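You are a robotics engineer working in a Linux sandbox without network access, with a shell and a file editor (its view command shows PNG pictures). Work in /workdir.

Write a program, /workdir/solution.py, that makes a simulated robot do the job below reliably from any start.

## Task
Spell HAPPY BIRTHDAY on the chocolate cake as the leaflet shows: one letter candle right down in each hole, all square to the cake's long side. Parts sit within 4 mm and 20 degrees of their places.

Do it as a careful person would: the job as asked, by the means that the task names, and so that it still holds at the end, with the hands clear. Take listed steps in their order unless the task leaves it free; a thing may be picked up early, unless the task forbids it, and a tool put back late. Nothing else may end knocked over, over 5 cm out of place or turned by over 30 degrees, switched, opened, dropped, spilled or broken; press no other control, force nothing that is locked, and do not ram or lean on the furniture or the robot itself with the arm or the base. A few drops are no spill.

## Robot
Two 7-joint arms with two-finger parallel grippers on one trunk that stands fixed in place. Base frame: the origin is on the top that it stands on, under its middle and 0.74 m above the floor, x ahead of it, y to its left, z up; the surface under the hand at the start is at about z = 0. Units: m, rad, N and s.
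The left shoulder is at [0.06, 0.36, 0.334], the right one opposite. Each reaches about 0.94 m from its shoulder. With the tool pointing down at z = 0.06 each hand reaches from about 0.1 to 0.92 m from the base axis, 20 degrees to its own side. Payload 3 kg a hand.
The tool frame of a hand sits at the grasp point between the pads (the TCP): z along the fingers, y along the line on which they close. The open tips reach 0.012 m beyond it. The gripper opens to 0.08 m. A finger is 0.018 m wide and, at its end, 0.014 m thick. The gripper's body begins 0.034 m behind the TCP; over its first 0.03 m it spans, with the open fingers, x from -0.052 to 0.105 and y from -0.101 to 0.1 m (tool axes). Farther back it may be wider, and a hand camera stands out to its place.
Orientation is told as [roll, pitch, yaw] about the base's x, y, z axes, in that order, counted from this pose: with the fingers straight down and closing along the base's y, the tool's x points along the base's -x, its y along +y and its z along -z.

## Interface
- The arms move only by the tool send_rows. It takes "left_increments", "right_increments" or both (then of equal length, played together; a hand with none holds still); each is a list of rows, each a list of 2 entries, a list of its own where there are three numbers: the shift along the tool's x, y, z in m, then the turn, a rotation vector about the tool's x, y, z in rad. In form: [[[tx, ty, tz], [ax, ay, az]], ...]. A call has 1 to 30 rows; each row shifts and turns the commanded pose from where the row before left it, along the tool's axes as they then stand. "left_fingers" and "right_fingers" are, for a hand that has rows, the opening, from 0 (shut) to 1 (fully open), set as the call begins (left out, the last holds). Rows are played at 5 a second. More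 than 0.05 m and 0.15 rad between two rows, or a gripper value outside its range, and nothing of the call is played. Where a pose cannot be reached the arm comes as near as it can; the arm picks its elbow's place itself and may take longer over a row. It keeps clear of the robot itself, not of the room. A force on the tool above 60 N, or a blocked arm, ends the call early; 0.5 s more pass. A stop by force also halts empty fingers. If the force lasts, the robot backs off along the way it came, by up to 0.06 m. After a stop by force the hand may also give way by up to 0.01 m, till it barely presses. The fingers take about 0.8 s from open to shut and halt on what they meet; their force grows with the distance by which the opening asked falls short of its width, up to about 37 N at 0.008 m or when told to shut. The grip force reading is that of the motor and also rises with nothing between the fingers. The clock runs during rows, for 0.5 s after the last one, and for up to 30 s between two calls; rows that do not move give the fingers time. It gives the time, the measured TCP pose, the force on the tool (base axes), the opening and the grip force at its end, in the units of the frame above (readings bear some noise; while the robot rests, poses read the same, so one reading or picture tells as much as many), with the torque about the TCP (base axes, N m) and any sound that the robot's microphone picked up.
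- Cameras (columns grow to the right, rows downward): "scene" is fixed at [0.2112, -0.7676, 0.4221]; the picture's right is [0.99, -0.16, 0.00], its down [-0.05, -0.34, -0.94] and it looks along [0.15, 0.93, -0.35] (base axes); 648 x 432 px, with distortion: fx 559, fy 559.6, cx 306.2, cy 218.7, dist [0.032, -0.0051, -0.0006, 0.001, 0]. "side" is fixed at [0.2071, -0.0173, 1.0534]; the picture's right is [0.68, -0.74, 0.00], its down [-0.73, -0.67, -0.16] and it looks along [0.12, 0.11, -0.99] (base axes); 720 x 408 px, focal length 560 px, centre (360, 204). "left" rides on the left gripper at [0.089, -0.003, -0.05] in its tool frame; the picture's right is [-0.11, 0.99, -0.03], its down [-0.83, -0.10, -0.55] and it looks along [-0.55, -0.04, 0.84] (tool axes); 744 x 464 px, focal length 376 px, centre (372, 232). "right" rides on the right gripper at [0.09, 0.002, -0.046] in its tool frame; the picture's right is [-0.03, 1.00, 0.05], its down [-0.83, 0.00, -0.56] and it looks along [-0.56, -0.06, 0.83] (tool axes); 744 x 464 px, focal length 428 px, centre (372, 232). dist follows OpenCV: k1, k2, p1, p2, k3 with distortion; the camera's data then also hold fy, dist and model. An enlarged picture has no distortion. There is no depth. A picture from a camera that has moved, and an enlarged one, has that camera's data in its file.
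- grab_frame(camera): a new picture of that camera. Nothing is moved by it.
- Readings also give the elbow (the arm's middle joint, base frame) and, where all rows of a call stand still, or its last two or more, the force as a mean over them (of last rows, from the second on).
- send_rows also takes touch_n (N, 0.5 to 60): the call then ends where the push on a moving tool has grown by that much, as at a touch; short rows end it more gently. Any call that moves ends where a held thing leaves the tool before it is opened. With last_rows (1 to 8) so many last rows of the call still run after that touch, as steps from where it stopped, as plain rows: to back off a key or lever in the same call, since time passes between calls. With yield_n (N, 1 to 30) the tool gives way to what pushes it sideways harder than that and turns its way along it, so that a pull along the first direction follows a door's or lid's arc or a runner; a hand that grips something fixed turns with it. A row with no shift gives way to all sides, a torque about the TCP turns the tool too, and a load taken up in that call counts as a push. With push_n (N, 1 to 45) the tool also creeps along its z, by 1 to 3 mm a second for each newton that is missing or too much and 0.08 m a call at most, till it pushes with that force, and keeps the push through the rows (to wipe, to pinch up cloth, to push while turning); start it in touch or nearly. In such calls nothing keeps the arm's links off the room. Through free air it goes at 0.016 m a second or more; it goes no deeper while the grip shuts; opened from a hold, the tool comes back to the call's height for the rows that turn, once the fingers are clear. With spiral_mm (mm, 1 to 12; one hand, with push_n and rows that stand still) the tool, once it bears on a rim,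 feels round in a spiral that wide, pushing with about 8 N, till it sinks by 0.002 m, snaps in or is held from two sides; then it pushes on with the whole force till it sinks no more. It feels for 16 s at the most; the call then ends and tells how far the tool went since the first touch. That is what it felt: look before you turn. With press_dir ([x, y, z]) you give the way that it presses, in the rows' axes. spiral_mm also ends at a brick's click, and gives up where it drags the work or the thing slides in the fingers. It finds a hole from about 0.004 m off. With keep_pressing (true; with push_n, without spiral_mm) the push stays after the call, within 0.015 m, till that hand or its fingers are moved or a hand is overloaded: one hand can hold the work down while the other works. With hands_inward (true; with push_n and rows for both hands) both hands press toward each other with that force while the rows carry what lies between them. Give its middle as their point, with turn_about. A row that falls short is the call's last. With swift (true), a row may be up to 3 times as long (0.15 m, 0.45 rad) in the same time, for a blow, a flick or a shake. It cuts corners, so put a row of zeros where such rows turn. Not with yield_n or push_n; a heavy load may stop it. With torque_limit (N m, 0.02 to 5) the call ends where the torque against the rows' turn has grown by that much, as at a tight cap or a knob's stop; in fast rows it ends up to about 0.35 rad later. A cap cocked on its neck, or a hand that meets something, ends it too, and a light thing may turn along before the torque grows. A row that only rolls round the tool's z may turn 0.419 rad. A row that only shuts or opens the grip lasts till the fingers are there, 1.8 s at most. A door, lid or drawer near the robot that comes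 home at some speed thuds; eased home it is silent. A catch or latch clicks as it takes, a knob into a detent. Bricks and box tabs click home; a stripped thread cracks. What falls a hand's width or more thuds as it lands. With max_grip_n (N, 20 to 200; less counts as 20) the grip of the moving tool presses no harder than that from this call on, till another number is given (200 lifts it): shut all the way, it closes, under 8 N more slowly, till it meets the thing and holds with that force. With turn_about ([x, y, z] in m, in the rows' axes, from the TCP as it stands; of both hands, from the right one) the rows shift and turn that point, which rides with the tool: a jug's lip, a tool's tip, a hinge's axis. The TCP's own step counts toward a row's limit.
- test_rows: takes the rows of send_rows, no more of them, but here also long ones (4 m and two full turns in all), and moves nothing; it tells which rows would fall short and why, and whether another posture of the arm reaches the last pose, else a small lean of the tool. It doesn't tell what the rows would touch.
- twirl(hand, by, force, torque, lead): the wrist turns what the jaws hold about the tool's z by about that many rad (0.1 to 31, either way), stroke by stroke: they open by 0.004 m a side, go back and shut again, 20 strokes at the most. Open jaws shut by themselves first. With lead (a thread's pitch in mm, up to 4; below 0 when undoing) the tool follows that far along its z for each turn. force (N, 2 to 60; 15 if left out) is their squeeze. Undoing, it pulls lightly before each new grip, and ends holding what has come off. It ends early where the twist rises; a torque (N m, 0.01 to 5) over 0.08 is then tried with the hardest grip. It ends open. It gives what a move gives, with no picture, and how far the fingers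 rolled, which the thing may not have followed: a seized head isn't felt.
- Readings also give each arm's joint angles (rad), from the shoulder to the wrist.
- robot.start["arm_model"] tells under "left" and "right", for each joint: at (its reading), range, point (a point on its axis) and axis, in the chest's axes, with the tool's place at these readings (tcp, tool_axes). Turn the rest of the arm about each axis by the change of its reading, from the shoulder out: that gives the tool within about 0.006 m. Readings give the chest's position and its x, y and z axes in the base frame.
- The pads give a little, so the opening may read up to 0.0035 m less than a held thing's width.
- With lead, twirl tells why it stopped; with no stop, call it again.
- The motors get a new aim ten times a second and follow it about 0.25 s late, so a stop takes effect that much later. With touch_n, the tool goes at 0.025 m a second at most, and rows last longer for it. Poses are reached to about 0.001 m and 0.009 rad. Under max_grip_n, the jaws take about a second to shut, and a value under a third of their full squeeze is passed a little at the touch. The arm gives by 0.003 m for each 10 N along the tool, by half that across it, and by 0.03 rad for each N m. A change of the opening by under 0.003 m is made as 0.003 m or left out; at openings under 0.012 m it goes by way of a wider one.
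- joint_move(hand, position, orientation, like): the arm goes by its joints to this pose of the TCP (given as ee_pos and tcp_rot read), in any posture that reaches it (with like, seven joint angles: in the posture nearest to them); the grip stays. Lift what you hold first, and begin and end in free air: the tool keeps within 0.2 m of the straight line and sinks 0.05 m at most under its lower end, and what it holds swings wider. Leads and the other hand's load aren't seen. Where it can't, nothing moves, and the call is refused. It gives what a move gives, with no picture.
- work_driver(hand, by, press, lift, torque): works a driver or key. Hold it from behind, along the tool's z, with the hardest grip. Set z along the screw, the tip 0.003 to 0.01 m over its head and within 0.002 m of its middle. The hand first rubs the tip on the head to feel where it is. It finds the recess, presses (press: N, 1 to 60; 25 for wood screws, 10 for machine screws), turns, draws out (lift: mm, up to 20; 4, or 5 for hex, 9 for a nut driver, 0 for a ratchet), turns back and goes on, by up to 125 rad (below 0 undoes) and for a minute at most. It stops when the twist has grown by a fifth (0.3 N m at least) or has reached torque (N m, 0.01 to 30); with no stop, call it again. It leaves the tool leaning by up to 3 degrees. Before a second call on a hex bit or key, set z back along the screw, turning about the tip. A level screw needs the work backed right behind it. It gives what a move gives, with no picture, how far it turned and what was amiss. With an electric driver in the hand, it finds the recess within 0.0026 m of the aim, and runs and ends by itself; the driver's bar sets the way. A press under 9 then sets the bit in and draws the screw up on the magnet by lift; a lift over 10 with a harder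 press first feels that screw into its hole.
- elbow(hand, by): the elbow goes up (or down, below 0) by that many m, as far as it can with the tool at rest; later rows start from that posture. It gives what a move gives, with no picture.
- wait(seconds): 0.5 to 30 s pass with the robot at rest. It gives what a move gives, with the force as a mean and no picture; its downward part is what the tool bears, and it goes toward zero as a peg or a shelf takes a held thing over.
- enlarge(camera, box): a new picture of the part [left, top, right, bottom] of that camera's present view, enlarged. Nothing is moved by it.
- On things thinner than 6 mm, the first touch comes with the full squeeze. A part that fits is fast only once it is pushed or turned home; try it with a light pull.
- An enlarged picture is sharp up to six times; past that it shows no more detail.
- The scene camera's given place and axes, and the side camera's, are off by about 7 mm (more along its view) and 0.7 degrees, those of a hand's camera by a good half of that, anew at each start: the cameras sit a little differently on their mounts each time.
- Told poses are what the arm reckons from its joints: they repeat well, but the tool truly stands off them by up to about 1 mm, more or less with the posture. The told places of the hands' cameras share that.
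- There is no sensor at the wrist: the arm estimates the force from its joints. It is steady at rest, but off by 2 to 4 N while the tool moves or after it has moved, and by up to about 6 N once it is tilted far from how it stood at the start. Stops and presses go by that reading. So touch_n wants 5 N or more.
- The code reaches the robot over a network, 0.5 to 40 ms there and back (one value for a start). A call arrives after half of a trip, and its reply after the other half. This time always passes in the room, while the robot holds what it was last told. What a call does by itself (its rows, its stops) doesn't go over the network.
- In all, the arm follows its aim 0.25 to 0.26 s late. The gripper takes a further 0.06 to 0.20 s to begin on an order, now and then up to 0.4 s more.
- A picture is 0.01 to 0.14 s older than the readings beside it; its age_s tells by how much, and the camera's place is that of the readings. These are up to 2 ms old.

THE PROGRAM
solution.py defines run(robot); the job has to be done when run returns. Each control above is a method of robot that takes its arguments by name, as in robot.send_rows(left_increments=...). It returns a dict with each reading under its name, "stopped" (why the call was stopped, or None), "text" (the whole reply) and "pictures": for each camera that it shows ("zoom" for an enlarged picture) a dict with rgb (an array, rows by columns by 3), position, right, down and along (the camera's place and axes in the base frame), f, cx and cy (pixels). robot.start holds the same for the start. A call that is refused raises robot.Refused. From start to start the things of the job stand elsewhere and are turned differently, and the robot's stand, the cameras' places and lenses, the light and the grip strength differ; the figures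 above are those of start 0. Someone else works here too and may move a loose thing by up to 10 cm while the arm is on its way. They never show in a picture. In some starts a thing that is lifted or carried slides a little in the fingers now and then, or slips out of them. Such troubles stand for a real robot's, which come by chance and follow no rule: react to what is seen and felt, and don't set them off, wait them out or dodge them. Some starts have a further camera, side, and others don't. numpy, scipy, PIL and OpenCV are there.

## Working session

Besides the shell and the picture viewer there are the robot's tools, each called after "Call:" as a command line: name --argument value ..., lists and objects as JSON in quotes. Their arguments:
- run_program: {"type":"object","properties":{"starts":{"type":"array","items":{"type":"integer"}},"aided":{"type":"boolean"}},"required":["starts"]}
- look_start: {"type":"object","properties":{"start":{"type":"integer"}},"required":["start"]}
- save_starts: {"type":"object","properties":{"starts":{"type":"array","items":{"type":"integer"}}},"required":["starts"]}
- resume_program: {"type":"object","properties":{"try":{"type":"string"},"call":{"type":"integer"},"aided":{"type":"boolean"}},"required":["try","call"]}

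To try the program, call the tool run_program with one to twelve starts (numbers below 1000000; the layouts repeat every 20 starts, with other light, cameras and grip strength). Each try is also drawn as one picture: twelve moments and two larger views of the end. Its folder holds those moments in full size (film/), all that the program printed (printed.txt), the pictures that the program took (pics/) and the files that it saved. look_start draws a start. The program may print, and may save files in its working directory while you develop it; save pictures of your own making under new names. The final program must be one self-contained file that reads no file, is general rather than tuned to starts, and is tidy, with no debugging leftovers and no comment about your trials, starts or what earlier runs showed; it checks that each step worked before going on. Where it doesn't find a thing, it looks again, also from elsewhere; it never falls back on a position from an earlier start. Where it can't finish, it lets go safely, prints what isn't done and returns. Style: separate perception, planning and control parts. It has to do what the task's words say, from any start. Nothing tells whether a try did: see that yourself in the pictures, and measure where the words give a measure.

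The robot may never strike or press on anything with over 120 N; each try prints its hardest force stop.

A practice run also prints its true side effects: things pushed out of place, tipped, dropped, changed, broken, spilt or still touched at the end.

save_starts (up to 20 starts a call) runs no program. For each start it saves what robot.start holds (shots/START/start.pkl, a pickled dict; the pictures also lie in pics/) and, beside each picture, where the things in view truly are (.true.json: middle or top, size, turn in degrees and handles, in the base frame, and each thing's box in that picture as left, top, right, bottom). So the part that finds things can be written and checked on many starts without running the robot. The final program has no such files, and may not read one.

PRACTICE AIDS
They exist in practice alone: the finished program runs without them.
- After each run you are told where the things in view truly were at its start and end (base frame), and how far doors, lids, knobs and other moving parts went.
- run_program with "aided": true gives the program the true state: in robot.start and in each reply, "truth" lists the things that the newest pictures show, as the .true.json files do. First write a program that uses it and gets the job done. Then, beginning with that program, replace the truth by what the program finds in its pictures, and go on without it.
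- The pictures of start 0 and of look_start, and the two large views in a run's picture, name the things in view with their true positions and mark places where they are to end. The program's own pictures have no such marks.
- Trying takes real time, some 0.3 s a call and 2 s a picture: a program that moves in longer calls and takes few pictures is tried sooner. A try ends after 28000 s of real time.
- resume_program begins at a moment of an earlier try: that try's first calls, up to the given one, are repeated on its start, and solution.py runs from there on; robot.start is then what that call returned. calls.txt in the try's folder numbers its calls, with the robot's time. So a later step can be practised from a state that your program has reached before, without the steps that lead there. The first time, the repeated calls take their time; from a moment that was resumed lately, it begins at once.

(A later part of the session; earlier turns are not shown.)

```bash
cd /workdir && cat src/a_head.py src/b_models.py
```

```text
"""Spell HAPPY BIRTHDAY on the cake with the letter candles.

One hand carries a candle while the other hand's camera watches. Both cameras measure the spike
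against the rings on the cake, and the spike is then led down into its hole.

Parts: geometry, models of the things, perception, planning, control, and the job itself.
"""
from collections import Counter
from dataclasses import dataclass, field, replace
from itertools import combinations, product
from operator import itemgetter

import cv2
import numpy as np
from scipy.optimize import least_squares, linear_sum_assignment
from scipy.sparse.csgraph import dijkstra
from scipy.spatial.transform import Rotation

HANDS = ("left", "right")
OTHER = {"left": "right", "right": "left"}
SIDE = {"left": 1.0, "right": -1.0}
MM = 0.001
X, Y, Z = np.eye(3)
TOOL_DOWN = np.diag([-1.0, 1.0, -1.0])
first = itemgetter(0)


class Setback(Exception):
    """A step did not work; the job gets clear and tries again."""


class Refusal(Setback):
    """The robot would not make a move."""


class Surprise(Setback):
    """Things aren't where they were; the job has to take stock anew."""


# ======================================================================================
# Geometry
# ======================================================================================

def unit(v):
    v = np.asarray(v, float)
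    return v / np.maximum(np.linalg.norm(v, axis=-1, keepdims=True), 1e-12)


def turn(rotvec):
    return Rotation.from_rotvec(rotvec).as_matrix()


def rotvec_of(matrix):
    return Rotation.from_matrix(matrix).as_rotvec()


def angle_between(a, b):
    return float(np.arccos(np.clip(unit(a) @ unit(b), -1, 1)))


def swing(a, b):
    """The smallest rotation that takes direction a to direction b."""
    return turn(unit(np.cross(a, b)) * angle_between(a, b))


def direction(azimuth, elevation):
    return np.array([np.cos(azimuth) * np.cos(elevation), np.sin(azimuth) * np.cos(elevation), np.sin(elevation)])


def around(points, reach):
    return (np.reshape(points, (-1, 1, 3)) + reach * np.vstack([np.eye(3), -np.eye(3)])).reshape(-1, 3)


class Pose:
    """A rigid transform: rotation R, then shift p."""

    def __init__(self, p=(0, 0, 0), R=np.eye(3)):
        self.p, self.R = np.array(p, float), np.array(R, float)

    def __matmul__(self, other):
        return Pose(self(other.p), self.R @ other.R)

    def __call__(self, points):
        return np.asarray(points) @ self.R.T + self.p

    def inv(self):
        return Pose(-self.R.T @ self.p, self.R.T)

    def local(self, points):
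        return (np.asarray(points) - self.p) @ self.R

    def shifted(self, shift):
        return Pose(self.p + shift, self.R)

    def angle_to(self, other):
        return np.linalg.norm(rotvec_of(self.R.T @ other.R))

    def nudged(self, twist):
        """Moved by (shift, rotation vector) in its own axes."""
        return self @ Pose(twist[:3], turn(twist[3:6]))


@dataclass
class Box:
    pose: Pose
    half: np.ndarray

    @staticmethod
    def between(frame, low, high):
        low, high = np.asarray(low, float), np.asarray(high, float)
        return Box(frame @ Pose((low + high) / 2), np.abs(high - low) / 2)

    def distance(self, points):
        d = np.abs(self.pose.local(points)) - self.half
        return np.linalg.norm(np.maximum(d, 0), axis=-1) + np.minimum(d.max(axis=-1), 0)

    def hides(self, eye, points):
        """For each point, whether the box lies on the line of sight to it."""
        start = self.pose.local(eye)
        step = self.pose.local(points) - start
        step = np.where(np.abs(step) < 1e-9, 1e-9, step)
        a, b = (-self.half - start) / step, (self.half - start) / step
        enter, leave = np.minimum(a, b).max(axis=-1), np.maximum(a, b).min(axis=-1)
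        return (enter < leave) & (enter < 1) & (leave > 0)


def hidden(eye, points, boxes):
    mask = np.zeros(np.shape(points)[:-1], bool)
    for box in boxes:
        mask |= box.hides(eye, points)
    return mask


# ======================================================================================
# Models of the things. Sizes are nominal; one scale, measured on the cake, applies to all.
# ======================================================================================

GREETING = "HAPPYBIRTHDAY"                  # in the order of the leaflet's steps
WORK_CENTRE = np.array([0.35, 0, 0.065])    # the middle of the table in front of the robot, at a cake's height

# Cake frame: origin in the middle of its top, x to the reader's right, y away from the reader.
HOLES = np.array([(30 * (k - 2), 32, 0) for k in range(5)] + [(30 * (k - 3.5), -32, 0) for k in range(8)]) * MM
RING_INNER, RING_OUTER = 2.6 * MM, 5.3 * MM
RING_RIM = 6 * MM * np.array([X, Y, -X, -Y])
BORDER, INSIDE_BORDER = (np.array([(t, side * (75.6 - inset), 0) for t in range(-110, 111, 20) for side in (-1, 1)]
                                  + [(side * (128.7 - inset), t, 0) for t in range(-56, 57, 14) for side in (-1, 1)]) * MM
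                         for inset in (0, 9))
CAKE_HEIGHT, CAKE_DEPTH = 66.8 * MM, 24.8 * MM
STAND_HEIGHT, STAND_DEPTH = 26 * MM, 19.5 * MM
LEAFLET_SIZE = (0.42, 0.315)                # at the most

# Candle frame: origin at the spike's tip, z up the spike, x to the reader's right.
SPIKE_LENGTH, SPIKE_RADIUS, POINT_LENGTH, POINT_RADIUS = 30 * MM, 1.7 * MM, 4 * MM, 0.3 * MM
LETTER_HEIGHT, LETTER_THICKNESS, STROKE_RADIUS = 32 * MM, 9 * MM, 3.5 * MM


def bowl(u, v, width, height):
    return [(u + width * np.sin(t), v + height * np.cos(t)) for t in np.linspace(0, np.pi, 8)]


STEM = [(-9, 0), (-9, 25)]
STROKES = {                                 # middle lines of the strokes, in mm
    "H": [STEM, [(9, 0), (9, 25)], [(-9, 12), (9, 12)]],
    "A": [[(-9.5, 0), (0, 25), (9.5, 0)], [(-7, 6), (7, 6)]],
    "P": [STEM + bowl(2, 18, 7, 7) + [(-9, 11)]],
    "Y": [[(0, 0), (0, 12.5)], [(-9, 25), (0, 12.5), (9, 25)]],
    "B": [STEM + bowl(1, 19, 6, 6) + [(-9, 13)], [(-9, 13)] + bowl(2.5, 6.5, 6.5, 6.5) + [(-9, 0)]],
    "I": [[(0, 0), (0, 25)], [(-5, 0), (5, 0)], [(-5, 25), (5, 25)]],
    "R": [STEM + bowl(2, 18, 7, 7) + [(-9, 11)], [(0, 11), (9, 0)]],
    "T": [[(0, 0), (0, 25)], [(-9, 25), (9, 25)]],
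    "D": [STEM + bowl(-2, 12.5, 11, 12.5) + [(-9, 0)]],
}
SYMMETRIC = "HAYIT"                         # these read the same from both sides

# Colours as (log red/green, log blue/green). The white D counts as grey.
GREY, WOOD, CHOCOLATE = (0.0, 0.0), (0.21, -0.3), (0.32, -0.08)
COLOURS = {"H": (0.47, 0.19), "A": (0.15, -0.85), "P": (-0.45, 0.26), "Y": (-0.5, -0.52), "B": (0.5, -0.62),
           "I": (0.27, 0.54), "R": (0.92, 0.02), "T": (-0.85, -0.04), "D": GREY}


class Shape:
    """The solid of one letter candle."""

    def __init__(self, letter, scale):
        self.letter, self.scale = letter, scale
        self.radius, self.half_thickness = STROKE_RADIUS * scale, LETTER_THICKNESS * scale / 2
        self.length = (SPIKE_LENGTH + LETTER_HEIGHT) * scale
        self.middle = (SPIKE_LENGTH + LETTER_HEIGHT / 2) * scale * Z
        lines = [np.array([(u * MM, 0, v * MM + SPIKE_LENGTH + STROKE_RADIUS) for u, v in line]) * scale
                 for line in STROKES[letter]]
        self.corners = np.unique(np.vstack(lines), axis=0)
        self.segments = np.array([pair for line in lines for pair in zip(line, line[1:])])
        self.half_width = self.corners[:, 0].max() + self.radius
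        circle = np.array([(np.cos(t), 0, np.sin(t)) for t in np.arange(20) * np.pi / 10])
        disc = np.vstack([circle * self.radius + side * self.half_thickness * Y for side in (-1, 1)])
        self.pieces = (self.segments[:, :, None] + disc).reshape(len(self.segments), -1, 3)
        rim = [(corner, normal) for corner in self.corners for normal in circle]
        for a, b in self.segments:
            count = int(np.linalg.norm(b - a) / (1.1 * MM)) + 1
            rim += [(a + (b - a) * (k + 0.5) / count, side * unit(np.cross(b - a, Y)))
                    for k in range(count) for side in (-1, 1)]
        bases, normals = np.array(rim).transpose(1, 0, 2)
        outer = self.on_outline(bases + self.radius * normals)
        self.rim, self.rim_normals = (bases + self.radius * normals)[outer], normals[outer]

    def on_outline(self, points):
        a, span = self.segments[:, 0], self.segments[:, 1] - self.segments[:, 0]
        t = np.clip(np.sum((points[:, None] - a) * span, -1) / np.sum(span ** 2, -1), 0, 1)
        return np.linalg.norm(points[:, None] - a - t[..., None] * span, axis=-1).min(1) > 0.995 * self.radius

    def letter_edges(self, eye):
        """Points where the letter's surface turns away from the eye, with their outward directions."""
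        points, tangents, outward = [], [], []
        for side in (-1, 1):
            rim = self.rim + side * self.half_thickness * Y
            edge = (np.sum((eye - rim) * self.rim_normals, 1) > 0) != (side * eye[1] > self.half_thickness)
            points.append(rim[edge])
            tangents.append(np.cross(self.rim_normals[edge], Y))
            outward.append(self.rim_normals[edge] + side * Y)
            normals = side * unit(np.cross(eye - self.corners, Y))
            outer = self.on_outline(self.corners + self.radius * normals)
            for depth in np.linspace(-0.8, 0.8, 7) * self.half_thickness:
                points.append((self.corners + self.radius * normals)[outer] + depth * Y)
                tangents.append(np.tile(Y, (outer.sum(), 1)))
                outward.append(normals[outer])
        points = np.vstack(points)
        normals = unit(np.cross(np.vstack(tangents), eye - points))
        return points, normals * np.sign(np.sum(normals * np.vstack(outward), 1, keepdims=True))

    def spike_edges(self, eye):
        heights = np.r_[np.linspace(0.1, 0.9, 8) * POINT_LENGTH, np.linspace(POINT_LENGTH + MM, SPIKE_LENGTH, 26)]
        radii = np.interp(heights, [0, POINT_LENGTH], [POINT_RADIUS, SPIKE_RADIUS])[:, None] * self.scale
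        taper = np.where(heights < POINT_LENGTH, (SPIKE_RADIUS - POINT_RADIUS) / POINT_LENGTH, 0)[:, None]
        axis = heights[:, None] * self.scale * Z
        toward = unit(eye * [1, 1, 0])
        lean = np.clip(taper * (eye - axis)[:, 2:] / max(eye @ toward, MM), -0.95, 0.95)
        radial = np.vstack([lean * toward + side * np.sqrt(1 - lean ** 2) * np.cross(Z, toward) for side in (-1, 1)])
        twice = (2, 1)
        return np.tile(axis, twice) + np.tile(radii, twice) * radial, unit(radial - np.tile(taper, twice) * Z)


@dataclass(eq=False)
class Candle:
    shape: Shape
    pose: Pose
    colour: np.ndarray

    @property
    def letter(self):
        return self.shape.letter

    @property
    def middle(self):
        return self.pose(self.shape.middle)

    @property
    def upright(self):
        return self.pose.R[2, 2] > 0.9

    def box(self, margin=0.0, wick=0.0):
        half = np.array([self.shape.half_width, self.shape.half_thickness, LETTER_HEIGHT * self.shape.scale / 2]) + margin
        return Box.between(self.pose, self.shape.middle - half, self.shape.middle + half + wick * Z)

    def turned(self, rotvec):
        """Its pose after a turn about the letter's middle, in its own axes."""
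        R = self.pose.R @ turn(rotvec)
        return Pose(self.middle - R @ self.shape.middle, R)


@dataclass
class Cake:
    pose: Pose
    scale: float

    @property
    def holes(self):
        return self.pose(HOLES * self.scale)

    @property
    def table_height(self):
        return self.pose.p[2] - CAKE_HEIGHT * self.scale

    def box(self):
        """The cake up to the top of its piped border."""
        return Box.between(self.pose, np.array([-0.141, -0.088, -CAKE_HEIGHT]) * self.scale,
                           np.array([0.141, 0.088, 0.006]) * self.scale)

    def parts(self):
        """Boxes round its body and the four runs of its border."""
        corners = [((-141, -88, -CAKE_HEIGHT / MM), (141, 88, 1))]
        for side in (-1, 1):
            corners += [((-141, side * 68, 0), (141, side * 88, 6)), ((side * 121, -88, 0), (side * 141, 88, 6))]
        return [Box.between(self.pose, *np.array(pair) * MM * self.scale) for pair in corners]

    def is_plain(self, points):
        """For each point on its top, whether there is just icing: no ring and no border."""
        inside = (np.abs(self.pose.local(points)) < INSIDE_BORDER.max(0) * self.scale)[:, :2].all(1)
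        return inside & (np.linalg.norm(points[:, None] - self.holes, axis=2).min(1) > 9 * MM)

    def reads_right(self, hole, candle):
        """Whether this is the hole's letter, square to the long side and facing the reader."""
        facing = candle.pose.R[:, 0] @ self.pose.R[:, 0]
        return candle.letter == GREETING[hole] and (abs(facing) if candle.letter in SYMMETRIC else facing) > 0.99

    def seat(self, hole):
        """The pose of a candle that is right down in this hole."""
        return self.pose @ Pose((HOLES[hole] - CAKE_DEPTH * Z) * self.scale)


@dataclass
class Scene:
    """What is known of the things on the table."""

    cake: Cake = None
    leaflet: Box = None
    stands: list = field(default_factory=list)
    off_cake: list = field(default_factory=list)    # candles in the stands, or fallen
    on_cake: dict = field(default_factory=dict)     # candles in the cake, by hole
    done: set = field(default_factory=set)          # holes whose own letter sits right
    colours: dict = field(default_factory=COLOURS.copy)
    wood: tuple = WOOD
    chocolate: tuple = CHOCOLATE

    @property
    def backgrounds(self):
        return [self.wood, self.chocolate]

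    @property
    def empty_holes(self):
        return [hole for hole in range(len(HOLES)) if hole not in self.on_cake]

    def remove(self, candle):
        self.off_cake = [other for other in self.off_cake if other is not candle]
        self.on_cake = {hole: other for hole, other in self.on_cake.items() if other is not candle}

    def move_cake(self, cake):
        for candle in self.on_cake.values():
            candle.pose = cake.pose @ self.cake.pose.inv() @ candle.pose
        self.cake = cake

    def things(self, without=None):
        """Boxes round the leaflet and the candles."""
        candles = [candle for candle in [*self.off_cake, *self.on_cake.values()] if candle is not without]
        return [self.leaflet] * bool(self.leaflet) + [candle.box(MM, wick=4 * MM) for candle in candles]


def hand_boxes(tool, opening, mount):
    """Boxes round the fingers, the gripper, the wrist and, last, the camera."""
    boxes = [Box.between(tool, [-0.0115, side * opening / 2, top], [0.0115, side * (opening / 2 + thickness), bottom])
             for side in (-1, 1) for top, bottom, thickness in ((-0.012, 0.0125, 0.017), (-0.04, -0.005, 0.028))]
    return boxes + [Box.between(tool, [-0.03, -0.103, -0.11], [0.03, 0.103, -0.034]),
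                    Box.between(tool, [-0.07, -0.07, -0.33], [0.07, 0.07, -0.1]),
                    Box.between(tool @ mount, [-0.022, -0.022, -0.04], [0.022, 0.022, 0.004])]
```

```bash
cd /workdir && cat src/d_plan.py src/e_choose.py
```

```text
# ======================================================================================
# Planning: postures and paths
# ======================================================================================

REST = np.array([0.15, -0.7, 0, 2.0, 0, 1.5, 0])    # raised, above the arm's own side of the table


def hand_spheres(opening, mount):
    """Spheres (x, y, z, radius) in the tool frame that cover the fingers, the gripper and its camera."""
    balls = []
    for side in (-1, 1):
        balls += [(0, side * (opening / 2 + 0.007), 0.003, 0.009), (0, side * (opening / 2 + 0.014), -0.018, 0.013)]
        balls += [(x, side * 0.091, -0.045, 0.012) for x in (-0.01, 0.01)]
    balls += [(0, y, -0.058, 0.025) for y in np.linspace(-0.078, 0.078, 7)]
    balls += [(0, y, -0.088, 0.031) for y in np.linspace(-0.074, 0.074, 5)]
    balls += [(0, 0, -0.135, 0.048), (0, -0.06, -0.135, 0.032)]
    balls += [(-0.04, 0, -0.066, 0.024), (0.06, 0, -0.085, 0.02), (*mount([0, 0, -0.016]), 0.026)]
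    return np.array(balls)


class Chain:
    """Kinematics and bulk of one arm, for many postures at once."""

    def __init__(self, model, chest):
        self.at = np.array(model["at"])
        self.low, self.high = np.array(model["range"]).T
        self.points = chest(model["point"])
        self.axes = unit(np.array(model["axis"]) @ chest.R.T)
        self.tool = chest @ Pose(model["tcp"], Rotation.from_matrix(np.transpose(model["tool_axes"])).as_matrix())
        self.skew = np.array([np.cross(np.eye(3), axis) for axis in self.axes])
        self.shoulder = self.points[0]
        self.column = np.array([(*self.shoulder[:2], z, r) for z, r in
                                ((0.02, 0.078), (0.07, 0.07), (0.12, 0.062), (0.16, 0.06), (0.2, 0.064), (0.25, 0.072))])

    def forward(self, q):
        """Tool places, tool axes, joint points and joint axes."""
        delta = np.atleast_2d(q) - self.at
        R, shift = np.tile(np.eye(3), (len(delta), 1, 1)), np.zeros((len(delta), 3))
        points, axes = [], []
        for point, axis, skew, angle in zip(self.points, self.axes, self.skew, delta.T[..., None, None]):
            points.append(R @ point + shift)
            axes.append(R @ axis)
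            R = R @ (np.eye(3) + np.sin(angle) * skew + (1 - np.cos(angle)) * (skew @ skew))
            shift = points[-1] - R @ point
        return R @ self.tool.p + shift, R @ self.tool.R, np.stack(points, 1), np.stack(axes, 1)

    def pose(self, q):
        place, R, _, _ = self.forward(q)
        return Pose(place[0], R[0])

    def inverse(self, goal, seeds, rounds=50, margin=0.03):
        """The posture that each seed leads to, and whether it reaches the goal."""
        low, high = self.low + margin, self.high - margin
        q = np.clip(np.atleast_2d(seeds), low, high)
        for _ in range(rounds):
            place, R, points, axes = self.forward(q)
            error = np.c_[goal.p - place, 0.3 * rotvec_of(goal.R @ R.transpose(0, 2, 1))]
            if np.abs(error).max() < 2e-5:
                break
            J = np.concatenate([np.cross(axes, place[:, None] - points), 0.3 * axes], 2)
            for _ in range(2):
                step = (J @ np.linalg.solve(J.transpose(0, 2, 1) @ J + 1e-4 * np.eye(6), error[..., None]))[..., 0]
                J = J * ~(((q <= low) & (step < 0)) | ((q >= high) & (step > 0)))[..., None]
            step *= np.minimum(1, 0.4 / np.abs(step).max(1, keepdims=True).clip(1e-9))
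            q = np.clip(q + step, low, high)
        return q, np.linalg.norm(error, axis=1) < 3e-4

    def solutions(self, goal, samples=150):
        """All postures that reach the goal, sampled over the last joint's range."""
        place, R, points, axes = (part[0] for part in self.forward(np.zeros(7)))
        shoulder, elbow, wrist, flange = points[[0, 3, 4, 6]]
        sign = np.sign(axes[0, 2])
        q7 = np.tile(np.linspace(self.low[6], self.high[6], samples), 2)
        whole, unrolled = goal @ Pose(place, R).inv(), turn(-q7[:, None] * axes[6])
        link6 = whole.R @ unrolled
        reach = shoulder - whole(flange + unrolled @ (wrist - flange))
        upper, fore = np.linalg.norm(shoulder - elbow), np.linalg.norm(wrist - elbow)
        bend = (upper ** 2 + fore ** 2 - np.sum(reach ** 2, 1)) / (2 * upper * fore)
        q4 = 2 * np.pi - angle_between(shoulder - elbow, wrist - elbow) - np.arccos(bend.clip(-1, 1))
        a = np.einsum("nij,ni->nj", link6, reach)
        b = elbow - wrist + turn(-q4[:, None] * Y) @ (shoulder - elbow)
        pitch = b[:, 2] / np.hypot(a[:, 0], a[:, 2])
        q6 = np.repeat([1, -1], samples) * np.arccos(pitch.clip(-1, 1)) - np.arctan2(a[:, 0], a[:, 2])
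        c = np.einsum("nij,nj->ni", turn(q6[:, None] * Y), a)
        q5 = np.arctan2(b[:, 1], b[:, 0]) - np.arctan2(c[:, 1], c[:, 0])
        link3 = link6 @ turn(-q6[:, None] * Y) @ turn(-q5[:, None] * Z) @ turn(-q4[:, None] * Y)
        q1, q2 = np.arctan2(link3[:, 1, 2], link3[:, 0, 2]), np.arccos(link3[:, 2, 2].clip(-1, 1))
        q3 = np.arctan2(link3[:, 2, 1], -link3[:, 2, 0])
        q = np.c_[sign * q1, q2, sign * q3, q4, sign * q5, q6, q7][(np.abs(bend) < 1) & (np.abs(pitch) < 1)]
        q = np.vstack([q, q * [1, -1, 1, 1, 1, 1, 1] + [np.pi, 0, np.pi, 0, 0, 0, 0]])
        q = (q - self.low) % (2 * np.pi) + self.low
        return q[self.slack(q).min(axis=1, initial=np.inf) > 0.03]

    def slack(self, q):
        return np.minimum(q - self.low, self.high - q)

    def spheres(self, q, tool_balls):
        """Spheres of the upper arm, the forearm with the wrist, and the hand: each (postures, n, 4)."""
        place, R, points, axes = self.forward(q)
        shoulder, upper, elbow, wrist = (points[:, j] for j in (0, 2, 3, 4))
        fore = wrist + axes[:, 4] * np.sum((elbow - wrist) * axes[:, 4], 1, keepdims=True)
        knuckle = place + R[:, :, 2] * np.sum((wrist - place) * R[:, :, 2], 1, keepdims=True)

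        def pack(balls):
            return np.stack([np.c_[centre, np.full(len(centre), radius)] for centre, radius in balls], 1)

        upper_arm = [(shoulder + k * 0.065 * axes[:, 1], 0.065) for k in (-1, 0, 1)]
        upper_arm += [(shoulder + t * (upper - shoulder), 0.064) for t in (0.25, 0.5, 0.75)]
        upper_arm += [(elbow + k * 0.05 * axes[:, 3], 0.065) for k in (-1, 1)]
        forearm = [(fore + t * (wrist - fore), 0.06) for t in (0.25, 0.42, 0.6, 0.8, 1)]
        forearm += [(fore + t * (wrist - fore) + k * 0.075 * axes[:, 5], 0.048) for t in (0.75, 1) for k in (-1, 1)]
        forearm += [(knuckle + t * R[:, :, 2], 0.05) for t in (-0.04, 0, 0.05)]
        centres = place[:, None] + tool_balls[:, :3] @ R.transpose(0, 2, 1)
        radii = np.broadcast_to(tool_balls[:, 3:], (*centres.shape[:2], 1))
        return pack(upper_arm), pack(forearm), np.concatenate([centres, radii], 2)


def sphere_gap(a, b):
    """The least gap between two sets of spheres, for each posture."""
    a, b = a[..., :, None, :], b[..., None, :, :]
    return (np.linalg.norm(a[..., :3] - b[..., :3], axis=-1) - a[..., 3] - b[..., 3]).min(axis=(-1, -2))


class Space:
    """Where one arm is free to go, among the room's boxes and with the other arm at rest."""

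    LINK_MARGIN = 0.012
    ARM_MARGIN = 0.032      # the robot keeps this far from itself

    def __init__(self, chain, tool_balls, boxes, other_arm):
        self.chain, self.tool_balls, self.boxes, self.other_arm = chain, tool_balls, boxes, other_arm
        self.column_margins = np.outer(np.where((tool_balls[:, 2] > -0.03) | (tool_balls[:, 0] > 0.05), 28, 33), [0, 0, 0, MM])
        self.random = np.random.default_rng()

    def hand_clearance(self, pose):
        balls = np.c_[pose(self.tool_balls[:, :3]), self.tool_balls[:, 3]]
        gaps = [(box.distance(balls[:, :3]) - balls[:, 3]).min() for box in self.boxes]
        return min(*gaps, sphere_gap(balls + self.column_margins, self.chain.column),
                   sphere_gap(balls, self.other_arm) - self.ARM_MARGIN)

    def gaps(self, q):
        """The clearance to each obstacle, for each posture."""
        upper_arm, forearm, hand = self.chain.spheres(q, self.tool_balls)
        links = np.concatenate([upper_arm[:, 3:], forearm], 1) + [0, 0, 0, self.LINK_MARGIN]
        balls = np.concatenate([links, hand], 1)
        gaps = [(box.distance(balls[..., :3]) - balls[..., 3]).min(1) for box in self.boxes]
        wrist = forearm[:, [4, -3, -2, -1]] + [0, 0, 0, self.LINK_MARGIN]
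        gaps += [sphere_gap(np.concatenate([wrist, hand + self.column_margins], 1), self.chain.column),
                 sphere_gap(np.concatenate([wrist, hand], 1), upper_arm[:, :6]),
                 sphere_gap(hand, forearm[:, :3]), sphere_gap(balls, self.other_arm) - self.ARM_MARGIN]
        return np.array(gaps)

    def clearance(self, q):
        return self.gaps(q).min(axis=0)

    def strain(self, q, gap):
        """How awkward each posture is: near joint limits or obstacles, with a low or straight elbow, or twisted."""
        limits = (np.maximum(0, 1 - self.chain.slack(q) / [0.4, 0.4, 0.4, 0.2, 0.4, 0.4, 0.4]) ** 2).sum(1)
        twist = np.maximum(0, np.abs(np.c_[q[:, 0] + q[:, 2], q[:, 2], q[:, 4]]) - [1.6, 1.8, 1.5]) @ [3, 1, 1]
        elbow_height = self.chain.forward(q)[2][:, 3, 2]
        return (4 * limits + twist + 50 * np.maximum(0, 0.025 - gap) + 4 * np.maximum(0, 0.56 - elbow_height)
                + 6 * np.maximum(0, 1.1 - q[:, 3]))

    def posture(self, poses, near, least=0.002):
        """The best posture at the last pose among those that can follow all the poses: (cost, posture)."""
        q = self.chain.solutions(poses[0])
        cost = np.zeros(len(q))
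        for pose in poses:
            if len(q):
                moved, reached = self.chain.inverse(pose, q, rounds=12)
                gap = self.clearance(moved)
                good = reached & (np.abs(moved - q).max(1) < 0.6) & (gap > least)
                q, cost = moved[good], np.maximum(cost, self.strain(moved, gap))[good]
        if not len(q):
            return np.inf, None
        cost += 0.12 * np.linalg.norm(q - near, axis=1) + 0.1 * (np.abs(q[:, 2]) + np.abs(q[:, 4]))
        return cost.min(), q[cost.argmin()]

    def is_free(self, a, b, least):
        """Whether the straight way in joint space is clear; near its ends it may be as tight as they are."""
        steps = int(np.abs(b - a).max() / 0.04) + 3
        gaps = self.gaps(np.linspace(a, b, steps))
        ramp = np.arange(steps) * 0.001 - 0.003
        return bool((gaps >= np.minimum(least, np.minimum(gaps[:, :1] + ramp, gaps[:, -1:] + ramp[::-1]))).all())

    def path(self, start, goal, least=0.012):
        """Postures that lead from start to goal, or None."""
        if self.is_free(start, goal, least):
            return [start, goal]
        nodes = [start, goal, REST]
        for t, rise in product((0, 0.25, 0.5, 0.75, 1), (0.05, 0.1, 0.2)):
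            q = start + t * (goal - start)
            nodes.append(self.chain.inverse(self.chain.pose(q).shifted(rise * Z), q)[0][0])
        for count, spread in ((0, 0), (60, 0.2), (60, 0.4), (60, 0.7)):
            extra = self.random.dirichlet([0.5] * 3, count) @ nodes[:3] + self.random.normal(0, spread, (count, 7))
            others = np.vstack([nodes[2:], np.clip(extra, self.chain.low + 0.1, self.chain.high - 0.1)])
            route = self.shortest_route(np.vstack([start, goal, others[self.clearance(others) > least]]), least)
            if route:
                return route
        return None

    def shortest_route(self, nodes, least):
        """Searches from node 0 to node 1, checking only the legs that a shortest route uses."""
        length = np.linalg.norm((nodes[:, None] - nodes) * [1, 1, 1, 1, 0.5, 0.7, 0.3], axis=2) + 0.1
        checked = set()
        for _ in range(120):
            _, before = dijkstra(length, indices=0, return_predecessors=True)
            if before[1] < 0:
                return None
            route = [1]
            while route[0]:
                route.insert(0, before[route[0]])
            for a, b in zip(route, route[1:]):
                if (a, b) not in checked and not self.is_free(nodes[a], nodes[b], least):
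                    length[a, b] = length[b, a] = 0
                    break
                checked.add((a, b))
            else:
                return list(nodes[route])
        return None


# ======================================================================================
# Planning: views, grips and transfers
# ======================================================================================

TRUNK = Box.between(Pose(), [-0.3, -0.04, 0], [0.1, 0.04, 1.2])
IDLE_OPENING = 0.026
FREE_HEIGHT = 0.125                                 # of the tool above the cake, where a move by the joints may begin
LIFT = 0.04                                         # draws a spike well out of its hole
RELEASE_HEIGHT = 0.003                              # above the hole's bottom, so as not to press on the cake
HOVER_HEIGHT, HOVER_OFFSET = 0.011, 0.023           # of the spike's tip, above the icing and beside its row

# Grips as (drawback, headings, tilt). At headings 0 and 180 the pads lie on the letter's faces, else on its edges.
FACES, EDGES = (0, 180), (90, 270)
UPRIGHT_GRIPS = ((0, FACES, 0), (0.4, FACES, 12), (0.8, FACES, 24), (1.6, FACES, 36),
                 *((2.5 + abs(tilt) / 50, EDGES, tilt) for tilt in (0, -12, -24, -34, 24, 36, 48, 57, 60, 63)))
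FALLEN_GRIPS = tuple((0, EDGES, tilt) for tilt in (90, 80, -75, -65, -55))
# Of the grasp point under the letter's top. The pads must lie on a bar of the T and the I: a bare stem wedges in their groove.
GRIP_DEPTH = {**dict.fromkeys(STROKES, 14 * MM), "T": 9 * MM, "I": 18 * MM}


@dataclass
class Descent:
    """A way down from a posture in free air to a pose of the tool."""

    cost: float
    posture: np.ndarray = None
    bottom: Pose = None


@dataclass
class Load:
    """A candle in a hand: its pose in the tool frame, its width between the pads, and the way to where it was."""

    hand: str
    candle: Candle
    held: Pose
    width: float
    source: Descent = None

    @property
    def opening(self):
        return self.width + 0.016

    def tool_for(self, pose):
        return pose @ self.held.inv()


@dataclass
class Placing:
    """How a load gets into a hole. Hover and seat are poses of the candle."""

    cost: float
    hole: int = None
    posture: np.ndarray = None
    hover: Pose = None
    seat: Pose = None
    own_view: bool = False      # whether the holding hand's camera sees the hovering spike and the ring


def straightened(candle):
    """The pose of a standing candle once the fingers have set it upright in its hole."""
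    if not candle.upright:
        return candle.pose
    pivot = 0.012 * Z
    return Pose(candle.pose(pivot) - pivot, swing(candle.pose.R[:, 2], Z) @ candle.pose.R)


def grip_on(candle, hand, heading, tilt):
    """The load that a grip gives. The tilt leans the hand about the pads' axis, and raises its camera."""
< truncated lines 292-295 >
... 0.4 * MM, 2].max()
    point = min(widest, shape.length - max(10, 18 * np.cos(np.radians(tilt))) * MM) * Z
    if candle.upright:
        point = point - 7 * MM * R[:, 2]
    else:
        up = candle.pose.R[2]
        point = point + (np.abs(up @ R) @ [9 * MM, 0, 12 * MM] + 2.2 * MM - shape.half_thickness) * up
    return Load(hand, candle, Pose(point, R).inv(), 2 * shape.half_width)


class Planner:
    """Chooses views, grips and ways from the robot's state and the scene. It moves nothing."""

    def __init__(self, rig, eyes, scene):
        self.rig, self.eyes, self.scene = rig, eyes, scene
        self.tried = Counter()      # choices that were made before cost more, so that a new attempt differs

    # ----- free space

    def walls(self):
        """Bounds that the arms keep within: one wall stands behind the leaflet, and one left of the stands."""
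        left = max((stand.pose.p[1] + stand.half.max() + 0.12 for stand in self.scene.stands), default=0)
        walls = [Box.between(Pose(), [x, max(left, y), -1], [2, 2, 2]) for x, y in ((-1, 0.51), (0.3, 0.45))]
        leaflet = self.scene.leaflet
        if not leaflet:
            return walls + [Box.between(Pose(), [0.6, -2, -1], [2, 2, 2])]
        top = Pose(leaflet.pose(leaflet.half[1] * Y), swing(X, leaflet.pose.R[:, 2] * [-1, -1, 0]))
        return walls + [Box.between(top @ Pose(R=turn(angle * Z)), [0, -2, -1], [2, 2, 2]) for angle in (-0.14, 0.14)]

    def obstacles(self, without):
        scene, room = self.scene, [TRUNK] + self.walls() + self.eyes.fixed_cameras
        if not scene.leaflet:
            return room + [Box.between(Pose(), [0.2, -1, -1], [1, 1, 0.29])]
        table = Box.between(Pose(), [-1, -1, -1], [1, 1, scene.cake.table_height])
        return room + [table] + scene.cake.parts() + scene.stands + scene.things(without)

    def arm_spheres(self, hand, postures):
        chain = self.rig.chain[hand]
        parts = chain.spheres(postures, hand_spheres(IDLE_OPENING, self.eyes.mount(hand)))
        return np.vstack([chain.column] + [part.reshape(-1, 4) for part in parts])

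    def space(self, hand, opening=IDLE_OPENING, without=None, other_postures=REST):
        return Space(self.rig.chain[hand], hand_spheres(opening, self.eyes.mount(hand)), self.obstacles(without),
                     self.arm_spheres(OTHER[hand], other_postures))

    def low_zone(self):
        """Up to here a candle on the cake could reach, wherever the cake is."""
        top = self.scene.cake.pose.p[2] if self.scene.cake else WORK_CENTRE[2]
        return Box.between(Pose(), [-1, -1, -1], [1, 1, top + 0.05])

    def route(self, hand, posture, load):
        space = self.space(hand, self.rig.width(hand), other_postures=self.rig.joints(OTHER[hand]))
        space.boxes.append(self.low_zone())
        if load and load.hand == hand:
            balls = np.c_[load.held(np.outer([-0.006, 0.015, 0.046], Z)), [0.008, 0.01, 0.018]]
            space = Space(space.chain, np.vstack([space.tool_balls, balls]), space.boxes, space.other_arm)
        return space.path(self.rig.joints(hand), posture)

    def ways_up(self, hand):
        """Ways from the tool's pose into free air, the best first; none if it is there."""
        aim = self.rig.aim[hand]
        rise = (self.scene.cake.pose.p[2] + FREE_HEIGHT if self.scene.leaflet else 0.36) - aim.p[2]
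        return [[aim.shifted(min(LIFT, share * rise) * Z), aim.shifted(share * rise * Z + ahead * X)]
                for share, ahead in ((1, 0), (1, 0.03), (0.7, 0), (0.45, 0), (0.25, 0)) if rise > 0.01]

    # ----- views

    def view_pose(self, hand, target, azimuth, elevation, distance):
        """The tool's pose when its camera looks at the target from this direction (in degrees)."""
        back, down = (direction(np.radians(azimuth), np.radians(elevation + extra)) for extra in (0, 90))
        return Pose(target + distance * back, np.c_[np.cross(back, down), down, -back]) @ self.eyes.mount(hand).inv()

    def view_posture(self, space, hand, pose):
        if space.hand_clearance(pose) < 0.02:
            return np.inf, None
        return space.posture([pose], self.rig.joints(hand), least=0.015)

    def overviews(self, hand, attempt):
        """Postures high above the table, from which the hand's half of it and the leaflet show."""
        side, space, sway = SIDE[hand], self.space(hand), (0, 12, -12)[attempt % 3]
        views = (([0.35, side * 0.22, 0.03], 0, 80), ([0.5, side * 0.03, 0.08], 30, 52), ([0.48, side * 0.03, 0.08], 8, 56))
        found = [self.view_posture(space, hand, self.view_pose(hand, np.array(target), 180 - side * aside + sway, elevation, 0.46))
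                 for target, aside, elevation in views]
        return [posture for _, posture in found if posture is not None]

    def views_around(self, hands, target, count, stations, attempt=0):
        """(hand, posture) for views of the target from directions far apart. A station is (elevation, distance)."""
        options = []
        for hand in hands:
            space = self.space(hand)
            for azimuth in np.arange(0, 360, 30) + 10 * attempt:
                for rank, station in enumerate(stations):
                    pose = self.view_pose(hand, target, azimuth, *station)
                    eye = pose(self.eyes.mount(hand).p)
                    if self.scene.leaflet.hides(eye, target + 15 * RING_RIM).any():
                        continue
                    cost, posture = self.view_posture(space, hand, pose)
                    if cost < 2.5:
                        options.append((cost + 0.3 * rank, np.radians(azimuth), hand, posture))
                        break

        def drawback(chosen):
            alike = [1.5 * np.cos(2 * (a[1] - b[1])) + np.cos(a[1] - b[1]) + 0.3 * (a[2] != b[2]) for a, b in combinations(chosen, 2)]
            return sum(option[0] for option in chosen) + sum(alike)

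        chosen = min(combinations(options, min(count, len(options))), key=drawback)
        return sorted((option[2:] for option in chosen), key=lambda view: (view[0], view[1][6]))

    def watching(self, load, placing, pictures=()):
        """The cost of the free hand's best view of the hovering spike and its hole, and the posture for it.

        The view should cross that of the holding hand and those of the given pictures.
        """
        holder, hand, cake = load.hand, OTHER[load.hand], self.scene.cake
        hover, seated, ring = load.tool_for(placing.hover), load.tool_for(placing.seat), cake.holes[placing.hole]
        postures = [self.rig.chain[holder].inverse(pose, placing.posture)[0][0] for pose in (hover, seated, seated.shifted(0.09 * Z))]
        space = self.space(hand, other_postures=np.array([placing.posture] + postures))
        things = self.scene.things(load.candle)
        covers = things + hand_boxes(hover, load.width, self.eyes.mount(holder)) + [replace(load.candle, pose=placing.hover).box()]
        spike = placing.hover(np.outer([-4, 2, 8, 14, 20], MM * Z))
        eyes = [picture.camera.p for picture in pictures] or [hover(self.eyes.mount(holder).p)] * placing.own_view
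        taken = unit((np.reshape(eyes, (-1, 3)) - ring) * [1, 1, 0])
        options = []
        for azimuth, elevation, distance in product(range(0, 360, 12), (22, 30, 38, 46, 54), (0.26, 0.33, 0.42, 0.52)):
            eye = spike[2] + distance * direction(*np.radians([azimuth, elevation]))
            behind = eye + (spike - eye) * (eye[2] - ring[2]) / (eye[2] - spike[:, 2:])
            if np.linalg.norm(behind - ring, axis=1).min() > 9 * MM:
                alike = np.sum(np.abs(taken @ direction(np.radians(azimuth), 0)) ** 3)
                options.append((1.5 * np.mean(~cake.is_plain(behind)) + 2 * alike + 3 * (distance - 0.26) + abs(elevation - 36) / 30
                                + self.tried[hand, azimuth // 36], eye, behind, (azimuth, elevation, distance)))
        best = (np.inf, None)
        for drawback, eye, behind, view in sorted(options, key=first):
            if drawback + 0.4 > best[0]:
                break
            if not hidden(eye, np.vstack([spike, ring + RING_RIM]), covers).any():
                cost, posture = self.view_posture(space, hand, self.view_pose(hand, spike[2], *view))
                best = min(best, (drawback + cost + 1.5 * hidden(eye, behind, things).mean(), posture), key=first)
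        return best

    def watch_posture(self, load, placing, pictures):
        hand, posture = OTHER[load.hand], self.watching(load, placing, pictures)[1]
        if posture is None:
            raise Setback("the free hand has no view of the spike")
        x, y, _ = self.rig.chain[hand].pose(posture)(self.eyes.mount(hand).p) - placing.hover.p
        self.tried[hand, round(np.degrees(np.arctan2(y, x))) % 360 // 36] += 1
        return posture

    # ----- transfers

    def descent(self, space, way, rises, near):
        """The way leads from the lowest pose to the foot of a rise into free air, the first one that can be had."""
        if min(space.hand_clearance(pose) for pose in way) > 0.002:
            for rank, (height, ahead) in enumerate(product(rises, (0, 0.03))):
                upward = [way[-1].shifted(share * (height * Z + ahead * X)) for share in (0.5, 1)]
                cost, posture = space.posture(way + upward, near)
                if posture is not None:
                    return Descent(cost + rank / 2, posture, way[0])
        return Descent(np.inf)

    def hovering(self, load, hole, seat):
        """Where the spike can hang beside its hole, over plain icing, and whether its own hand's camera sees both."""
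        cake, ring = self.scene.cake, HOLES[hole] * self.scene.cake.scale
        poses = [Pose(cake.pose(ring + [aside * MM, -np.sign(ring[1]) * HOVER_OFFSET, HOVER_HEIGHT]), seat.R)
                 for aside in (0, 20, -20, 40, -40, 55, -55) if abs(ring[0] + aside * MM) < 0.108 * cake.scale]
        for pose in poses:
            covers = self.scene.things(load.candle) + [replace(load.candle, pose=pose).box()]
            view = self.eyes.preview(load.hand, load.tool_for(pose), load.width)
            if view.camera.p[2] > pose.p[2] + 0.04 and view.sees(np.vstack([cake.pose(ring) + RING_RIM, pose(9 * MM * Z)]), covers).all():
                return pose, True
        return poses[0], False

    def insertion(self, load, hole, heading, near):
        """How the load gets into this hole, turned by the heading (in degrees) from square."""
        seat = self.scene.cake.seat(hole) @ Pose(R=turn(np.radians(heading) * Z))
        space = self.space(load.hand, load.opening, load.candle)
        release = seat.shifted(RELEASE_HEIGHT * Z)
        if space.hand_clearance(load.tool_for(release)) < 0.002:
            return Placing(np.inf)
        hover, own_view = self.hovering(load, hole, seat)
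        descent = self.descent(space, [load.tool_for(pose) for pose in (release, seat.shifted(0.035 * Z), hover)], (0.07, 0.055), near)
        return Placing(descent.cost + 1.5 * (not own_view), hole, descent.posture, hover, seat, own_view)

    def parking(self, load, hole, near):
        """How the load gets into a spare hole, from which it can be taken again with a better grip."""
        scene, letter = self.scene, load.candle.letter
        spare = [other for other in scene.empty_holes if GREETING[other] != letter]
        options = [self.insertion(load, other, heading, near)
                   for other in spare[::-2][:3] or [hole] for heading in range(0, 360, 30 if spare else 10)]
        for placing in sorted(options, key=lambda option: option.cost):
            if np.isfinite(placing.cost):
                parked = replace(load.candle, pose=placing.seat)
                if any(np.isfinite(self.approach(grip_on(parked, hand, heading, 0), load.candle).cost)
                       for hand, heading in product(HANDS, FACES)):
                    return replace(placing, cost=placing.cost + 3)
        return Placing(np.inf)

    def placing(self, load, hole, near, limit=np.inf):
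        """How the load gets into its hole or, with a grip that doesn't allow for that, into a spare one."""
        options = [self.insertion(load, hole, 0, near)]
        if load.candle.letter in SYMMETRIC:
            reverse = self.insertion(load, hole, 180, near)
            options.append(replace(reverse, cost=reverse.cost + 2.5))
        if limit > 3 and not any(np.isfinite(option.cost) for option in options):
            options = [self.parking(load, hole, near)]
        options = [replace(option, cost=option.cost + self.watching(load, option)[0] / 2) for option in options if option.cost < limit]
        return min(options, key=lambda option: option.cost, default=Placing(np.inf))

    def approach(self, load, without):
        """The descent to a candle that is to be taken."""
        tool = load.tool_for(straightened(load.candle))
        way = [tool, tool.shifted(LIFT * Z)]
        rise = self.scene.cake.pose.p[2] + FREE_HEIGHT - way[1].p[2]
        return self.descent(self.space(load.hand, load.opening, without), way, (rise, rise - 0.04), REST)

    def candidates(self, hole):
        """The candles with this hole's letter. One that is parked, fallen or close to an arm's base goes first."""
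        scene = self.scene
        parked = [candle for other, candle in scene.on_cake.items() if other not in scene.done]
        pressing = [candle for candle in scene.off_cake if not candle.upright
                    or any(np.linalg.norm((candle.middle - chain.shoulder)[:2]) < 0.2 for chain in self.rig.chain.values())]
        return [[candle for candle in group if candle.letter == GREETING[hole]] for group in (parked, pressing, scene.off_cake)]

    def picking(self, hole):
        """Which candle which hand should take for this hole, and how."""
        for candles in self.candidates(hole):
            options = []
            for candle, hand in product(candles, HANDS):
                for drawback, headings, tilt in UPRIGHT_GRIPS if candle.upright else FALLEN_GRIPS:
                    for heading in headings:
                        key = (*np.round(candle.middle[:2] / 0.03), hand, heading)
                        options.append((drawback + 2 * self.tried[key], key, grip_on(candle, hand, heading, tilt)))
            best = (np.inf, None, None)
            for drawback, key, load in sorted(options, key=first):
                if drawback + 1.5 > best[0]:
                    break
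                load.source = self.approach(load, load.candle)
                cost = drawback + load.source.cost
                if cost + 0.7 < best[0]:
                    cost += self.placing(load, hole, load.source.posture, best[0] - cost - 0.4).cost
                    best = min(best, (cost, key, load), key=first)
            if best[2]:
                self.tried[best[1]] += 1
                return best[2]
        raise Surprise(f"no {GREETING[hole]} was found within reach")
```

Call:
run_program --starts '[0]' --aided true

```text
start 0: the program ran to its end; ended at 22 s after 18 calls; force stops 0; side effects: none; picture: runs/028_start0/film.png
truly, at the start (base frame, m): chocolate sheet cake middle [0.383, 0.068, 0.037], turned -81.0 degrees; letter h candle middle [0.397, -0.239, 0.038], turned -90.0 degrees; letter a candle middle [0.412, 0.288, 0.038], turned -88.0 degrees; letter p candle middle [0.323, -0.245, 0.038], turned -94.0 degrees; letter p candle middle [0.337, 0.288, 0.038], turned -89.0 degrees; letter y candle middle [0.412, 0.407, 0.038], turned -102.0 degrees; letter b candle middle [0.26, 0.288, 0.038], turned -85.0 degrees; letter i candle middle [0.405, -0.297, 0.038], turned -70.0 degrees; letter r candle middle [0.24, -0.193, 0.038], turned -87.0 degrees; letter t candle middle [0.413, 0.348, 0.038], turned -95.0 degrees; letter h candle middle [0.336, 0.407, 0.038], turned -92.0 degrees; letter d candle middle [0.39, -0.176, 0.038], turned -73.0 degrees; letter a candle middle [0.315, -0.185, 0.038], turned -64.0 degrees; letter y candle middle [0.337, 0.346, 0.038], turned -81.0 degrees; large candle stand middle [0.337, 0.348, 0.013], turned -90.0 degrees; birthday greeting leaflet middle [0.609, 0.072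, 0.133], turned -84.0 degrees
truly, at the end (base frame, m): chocolate sheet cake middle [0.383, 0.068, 0.037], turned -81.0 degrees; letter h candle middle [0.397, -0.239, 0.038], turned -90.0 degrees; letter a candle middle [0.412, 0.288, 0.038], turned -88.0 degrees; letter p candle middle [0.323, -0.245, 0.038], turned -94.0 degrees; letter p candle middle [0.337, 0.288, 0.038], turned -89.0 degrees; letter y candle middle [0.412, 0.407, 0.038], turned -102.0 degrees; letter b candle middle [0.26, 0.288, 0.038], turned -85.0 degrees; letter i candle middle [0.405, -0.297, 0.038], turned -70.0 degrees; letter r candle middle [0.24, -0.193, 0.038], turned -87.0 degrees; letter t candle middle [0.413, 0.348, 0.038], turned -95.0 degrees; letter h candle middle [0.336, 0.407, 0.038], turned -92.0 degrees; letter d candle middle [0.39, -0.176, 0.038], turned -73.0 degrees; letter a candle middle [0.315, -0.185, 0.038], turned -64.0 degrees; letter y candle middle [0.337, 0.346, 0.038], turned -81.0 degrees; birthday greeting leaflet middle [0.609, 0.072, 0.133], turned -84.0 degrees; small candle stand middle [0.322, -0.246, 0.013], turned -84.0 degrees
right 0.43 [ 0.899 -0.337 -0.067  2.64   1.193  0.516 -1.727]
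left 0.27 [ 0.599 -0.644 -0.02   2.72   0.928  0.814  0.002]
0 0 25 every row is in reach
left 0.22 [ 0.361 -0.391  0.041  2.472  0.894  1.368 -0.113]
0 24 25 every row is in reach
left 0.46 [ 1.384 -0.9   -0.788  2.791  0.013  0.531 -2.495]
180 0 25 every row is in reach
0.02 [ -0.2     0.071 -20.094] [-0.5, 1.5, 0.0]
0.015 [  0.6     0.    -15.074] [-1.0, 1.7, 1.2]
0.01 [  0.      0.354 -10.195] [-0.6, 0.6, -0.4]
0.005 [-0.3    0.071 -5.387] [-0.2, 2.3, 0.6]
0 [-0.1   -0.424 -0.366] [0.9, 1.8, 0.1]
-0.004 [ 0.4   -0.354  3.523] [-0.2, 1.4, 0.2]
```

```bash
cd /workdir && ls runs/028_start0/ runs/028_start0/pics | tail -20 && sed -n 66,84p src/e_choose.py && cat src/f_control.py
```

```text
runs/028_start0/:
calls.txt
film
film.png
pics
printed.txt
solution.py

runs/028_start0/pics:
000_left.json
000_left.png
000_right.json
000_right.png
000_scene.json
000_scene.png
000_side.json
000_side.png
021_left.json
021_left.png


def grip_on(candle, hand, heading, tilt):
    """The load that a grip gives. The tilt leans the hand about the pads' axis, and raises its camera."""
    shape, R = candle.shape, turn(np.radians(heading) * Z) @ TOOL_DOWN @ turn(np.radians(tilt) * Y)
    if heading in FACES:
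        return Load(hand, candle, Pose((shape.length - GRIP_DEPTH[shape.letter]) * Z, R).inv(), 2 * shape.half_thickness)
    widest = shape.corners[shape.corners[:, 0] > shape.corners[:, 0].max() - 0.4 * MM, 2].max()
    point = min(widest, shape.length - max(10, 18 * np.cos(np.radians(tilt))) * MM) * Z
    if candle.upright:
        point = point - 7 * MM * R[:, 2]
    else:
        up = candle.pose.R[2]
        point = point + (np.abs(up @ R) @ [9 * MM, 0, 12 * MM] + 2.2 * MM - shape.half_thickness) * up
    return Load(hand, candle, Pose(point, R).inv(), 2 * shape.half_width)


class Planner:
    """Chooses views, grips and ways from the robot's state and the scene. It moves nothing."""
# ======================================================================================
# Control
# ======================================================================================

class Rig:
    """The two arms: their readings and their moves."""

    def __init__(self, robot):
        self.robot, self.reading = robot, robot.start
        chest = Pose(self.reading["chest position"])
        self.chain = {hand: Chain(robot.start["arm_model"][hand], chest) for hand in HANDS}
        self.aim = {hand: self.tool(hand) for hand in HANDS}        # the commanded poses, which rows add to

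    def tool(self, hand):
        R = Rotation.from_euler("xyz", self.reading[hand + "_tcp_rot"]).as_matrix() @ TOOL_DOWN
        return Pose(self.reading[hand + "_ee_pos"], R)

    def joints(self, hand):
        return np.array(self.reading[hand + "_joint angles"])

    def width(self, hand):
        return self.reading[hand + "_width"]

    def order(self, control, hand, goal, arguments):
        """Gives an order that should bring the tool to the goal, and checks that it did."""
        try:
            self.reading = control(**arguments)
        except self.robot.Refused as refusal:
            raise Refusal(f"the {hand} arm refused a move: {refusal}")
        tool = self.tool(hand)
        if self.reading["stopped"] or np.linalg.norm(goal.p - tool.p) > 4 * MM or goal.angle_to(tool) > 0.04:
            self.aim[hand] = tool
            raise Setback(f"the {hand} arm fell short: {self.reading['stopped'] or 'out of reach'}")
        self.aim[hand] = goal

    def rows_through(self, hand, goals, speed):
        rows = []
        for start, goal in zip([self.aim[hand], *goals], goals):
            shift, rotation = goal.p - start.p, rotvec_of(start.R.T @ goal.R)
            count = np.ceil(max(5 * np.linalg.norm(shift) / speed, np.linalg.norm(rotation) / 0.06))
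            count = int(np.clip(count, 1, 30 // len(goals)))
            rows += [[((start.R @ turn(rotation * k / count)).T @ shift / count).tolist(), (rotation / count).tolist()]
                     for k in range(count)]
        return {hand + "_increments": rows}

    def can_reach(self, hand, *goals):
        return "every row is in reach" in self.robot.test_rows(**self.rows_through(hand, goals, 0.06))["text"]

    def line(self, hand, *goals, speed=0.08, **options):
        self.order(self.robot.send_rows, hand, goals[-1], {**self.rows_through(hand, goals, speed), **options})

    def fingers(self, hand, opening, **options):
        rest = {hand + "_increments": [[[0, 0, 0], [0, 0, 0]]] * 4, hand + "_fingers": opening / 0.08}
        self.order(self.robot.send_rows, hand, self.aim[hand], {**rest, **options})

    def hop(self, hand, posture, halvings=1):
        """A short move by the joints. If the robot refuses it, it is made in halves, and then in a straight line."""
        goal = self.chain[hand].pose(posture)
        angles = Rotation.from_matrix(goal.R @ TOOL_DOWN).as_euler("xyz")
        try:
            self.order(self.robot.joint_move, hand, goal,
                       dict(hand=hand, position=goal.p.tolist(), orientation=angles.tolist(), like=posture.tolist()))
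        except Refusal:
            if halvings:
                for stage in ((self.joints(hand) + posture) / 2, posture):
                    self.hop(hand, stage, halvings - 1)
            elif self.can_reach(hand, goal):
                self.line(hand, goal)
            else:
                raise

    def follow(self, hand, path):
        """Goes along a path of postures in short hops; gives up, with False, where the arm strays from it."""
        stages = []
        for a, b in zip(path, path[1:]):
            hops = int(np.abs((b - a) * [1, 1, 1, 1, 0.6, 0.8, 0.4]).max() / 0.7) + 1
            stages += list(np.linspace(a, b, hops + 1)[1:])
        for posture in stages:
            self.hop(hand, posture)
            if posture is not stages[-1] and np.abs(self.joints(hand) - posture).max() > 0.3:
                return False
        return True


class Eyes:
    """The two hand cameras."""

    def __init__(self, rig):
        self.rig = rig
        self.lens = {hand: rig.robot.start["pictures"][hand] for hand in HANDS}
        self.told_mount = {hand: rig.tool(hand).inv() @ told_camera(self.lens[hand]) for hand in HANDS}
        self.correction = {hand: Pose() for hand in HANDS}
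        self.fixed_cameras = [Box(Pose(shot["position"]), np.full(3, 0.04))
                              for name, shot in rig.robot.start["pictures"].items() if name not in HANDS]

    def mount(self, hand):
        return self.told_mount[hand] @ self.correction[hand]

    def preview(self, hand, tool, opening):
        """The geometry of the picture that the camera would take with the tool at this pose."""
        lens = self.lens[hand]
        return Picture(lens["rgb"], tool @ self.mount(hand), lens["f"], np.array([lens["cx"], lens["cy"]]) - 0.5, hand,
                       hand_boxes(tool, opening, self.mount(hand))[:-2])

    def look(self, hand, backgrounds=(), at=None):
        """A new picture, enlarged to just hold the given points."""
        rig, other = self.rig, OTHER[hand]
        whole = self.preview(hand, rig.tool(hand), rig.width(hand))
        size = np.array(whole.rgb.shape[1::-1])
        pixels = np.array([(0, 0), size]) if at is None else whole.project(at).clip(0, size)
        half = size * max((np.ptp(pixels, axis=0) / size).max(), 1 / 6) / 2
        if half[0] > 0.45 * size[0]:
            shot = rig.robot.grab_frame(camera=hand)["pictures"][hand]
        else:
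            middle = np.clip((pixels.min(0) + pixels.max(0)) / 2, half, size - half)
            shot = rig.robot.enlarge(camera=hand, box=np.r_[middle - half, middle + half].tolist())["pictures"]["zoom"]
        return Picture(shot["rgb"], told_camera(shot) @ self.correction[hand], shot["f"],
                       np.array([shot["cx"], shot["cy"]]) - 0.5, hand,
                       whole.blinds + hand_boxes(rig.tool(other), rig.width(other), self.mount(other)),
                       colour_cast(shot["rgb"], [GREY, *backgrounds]))
```

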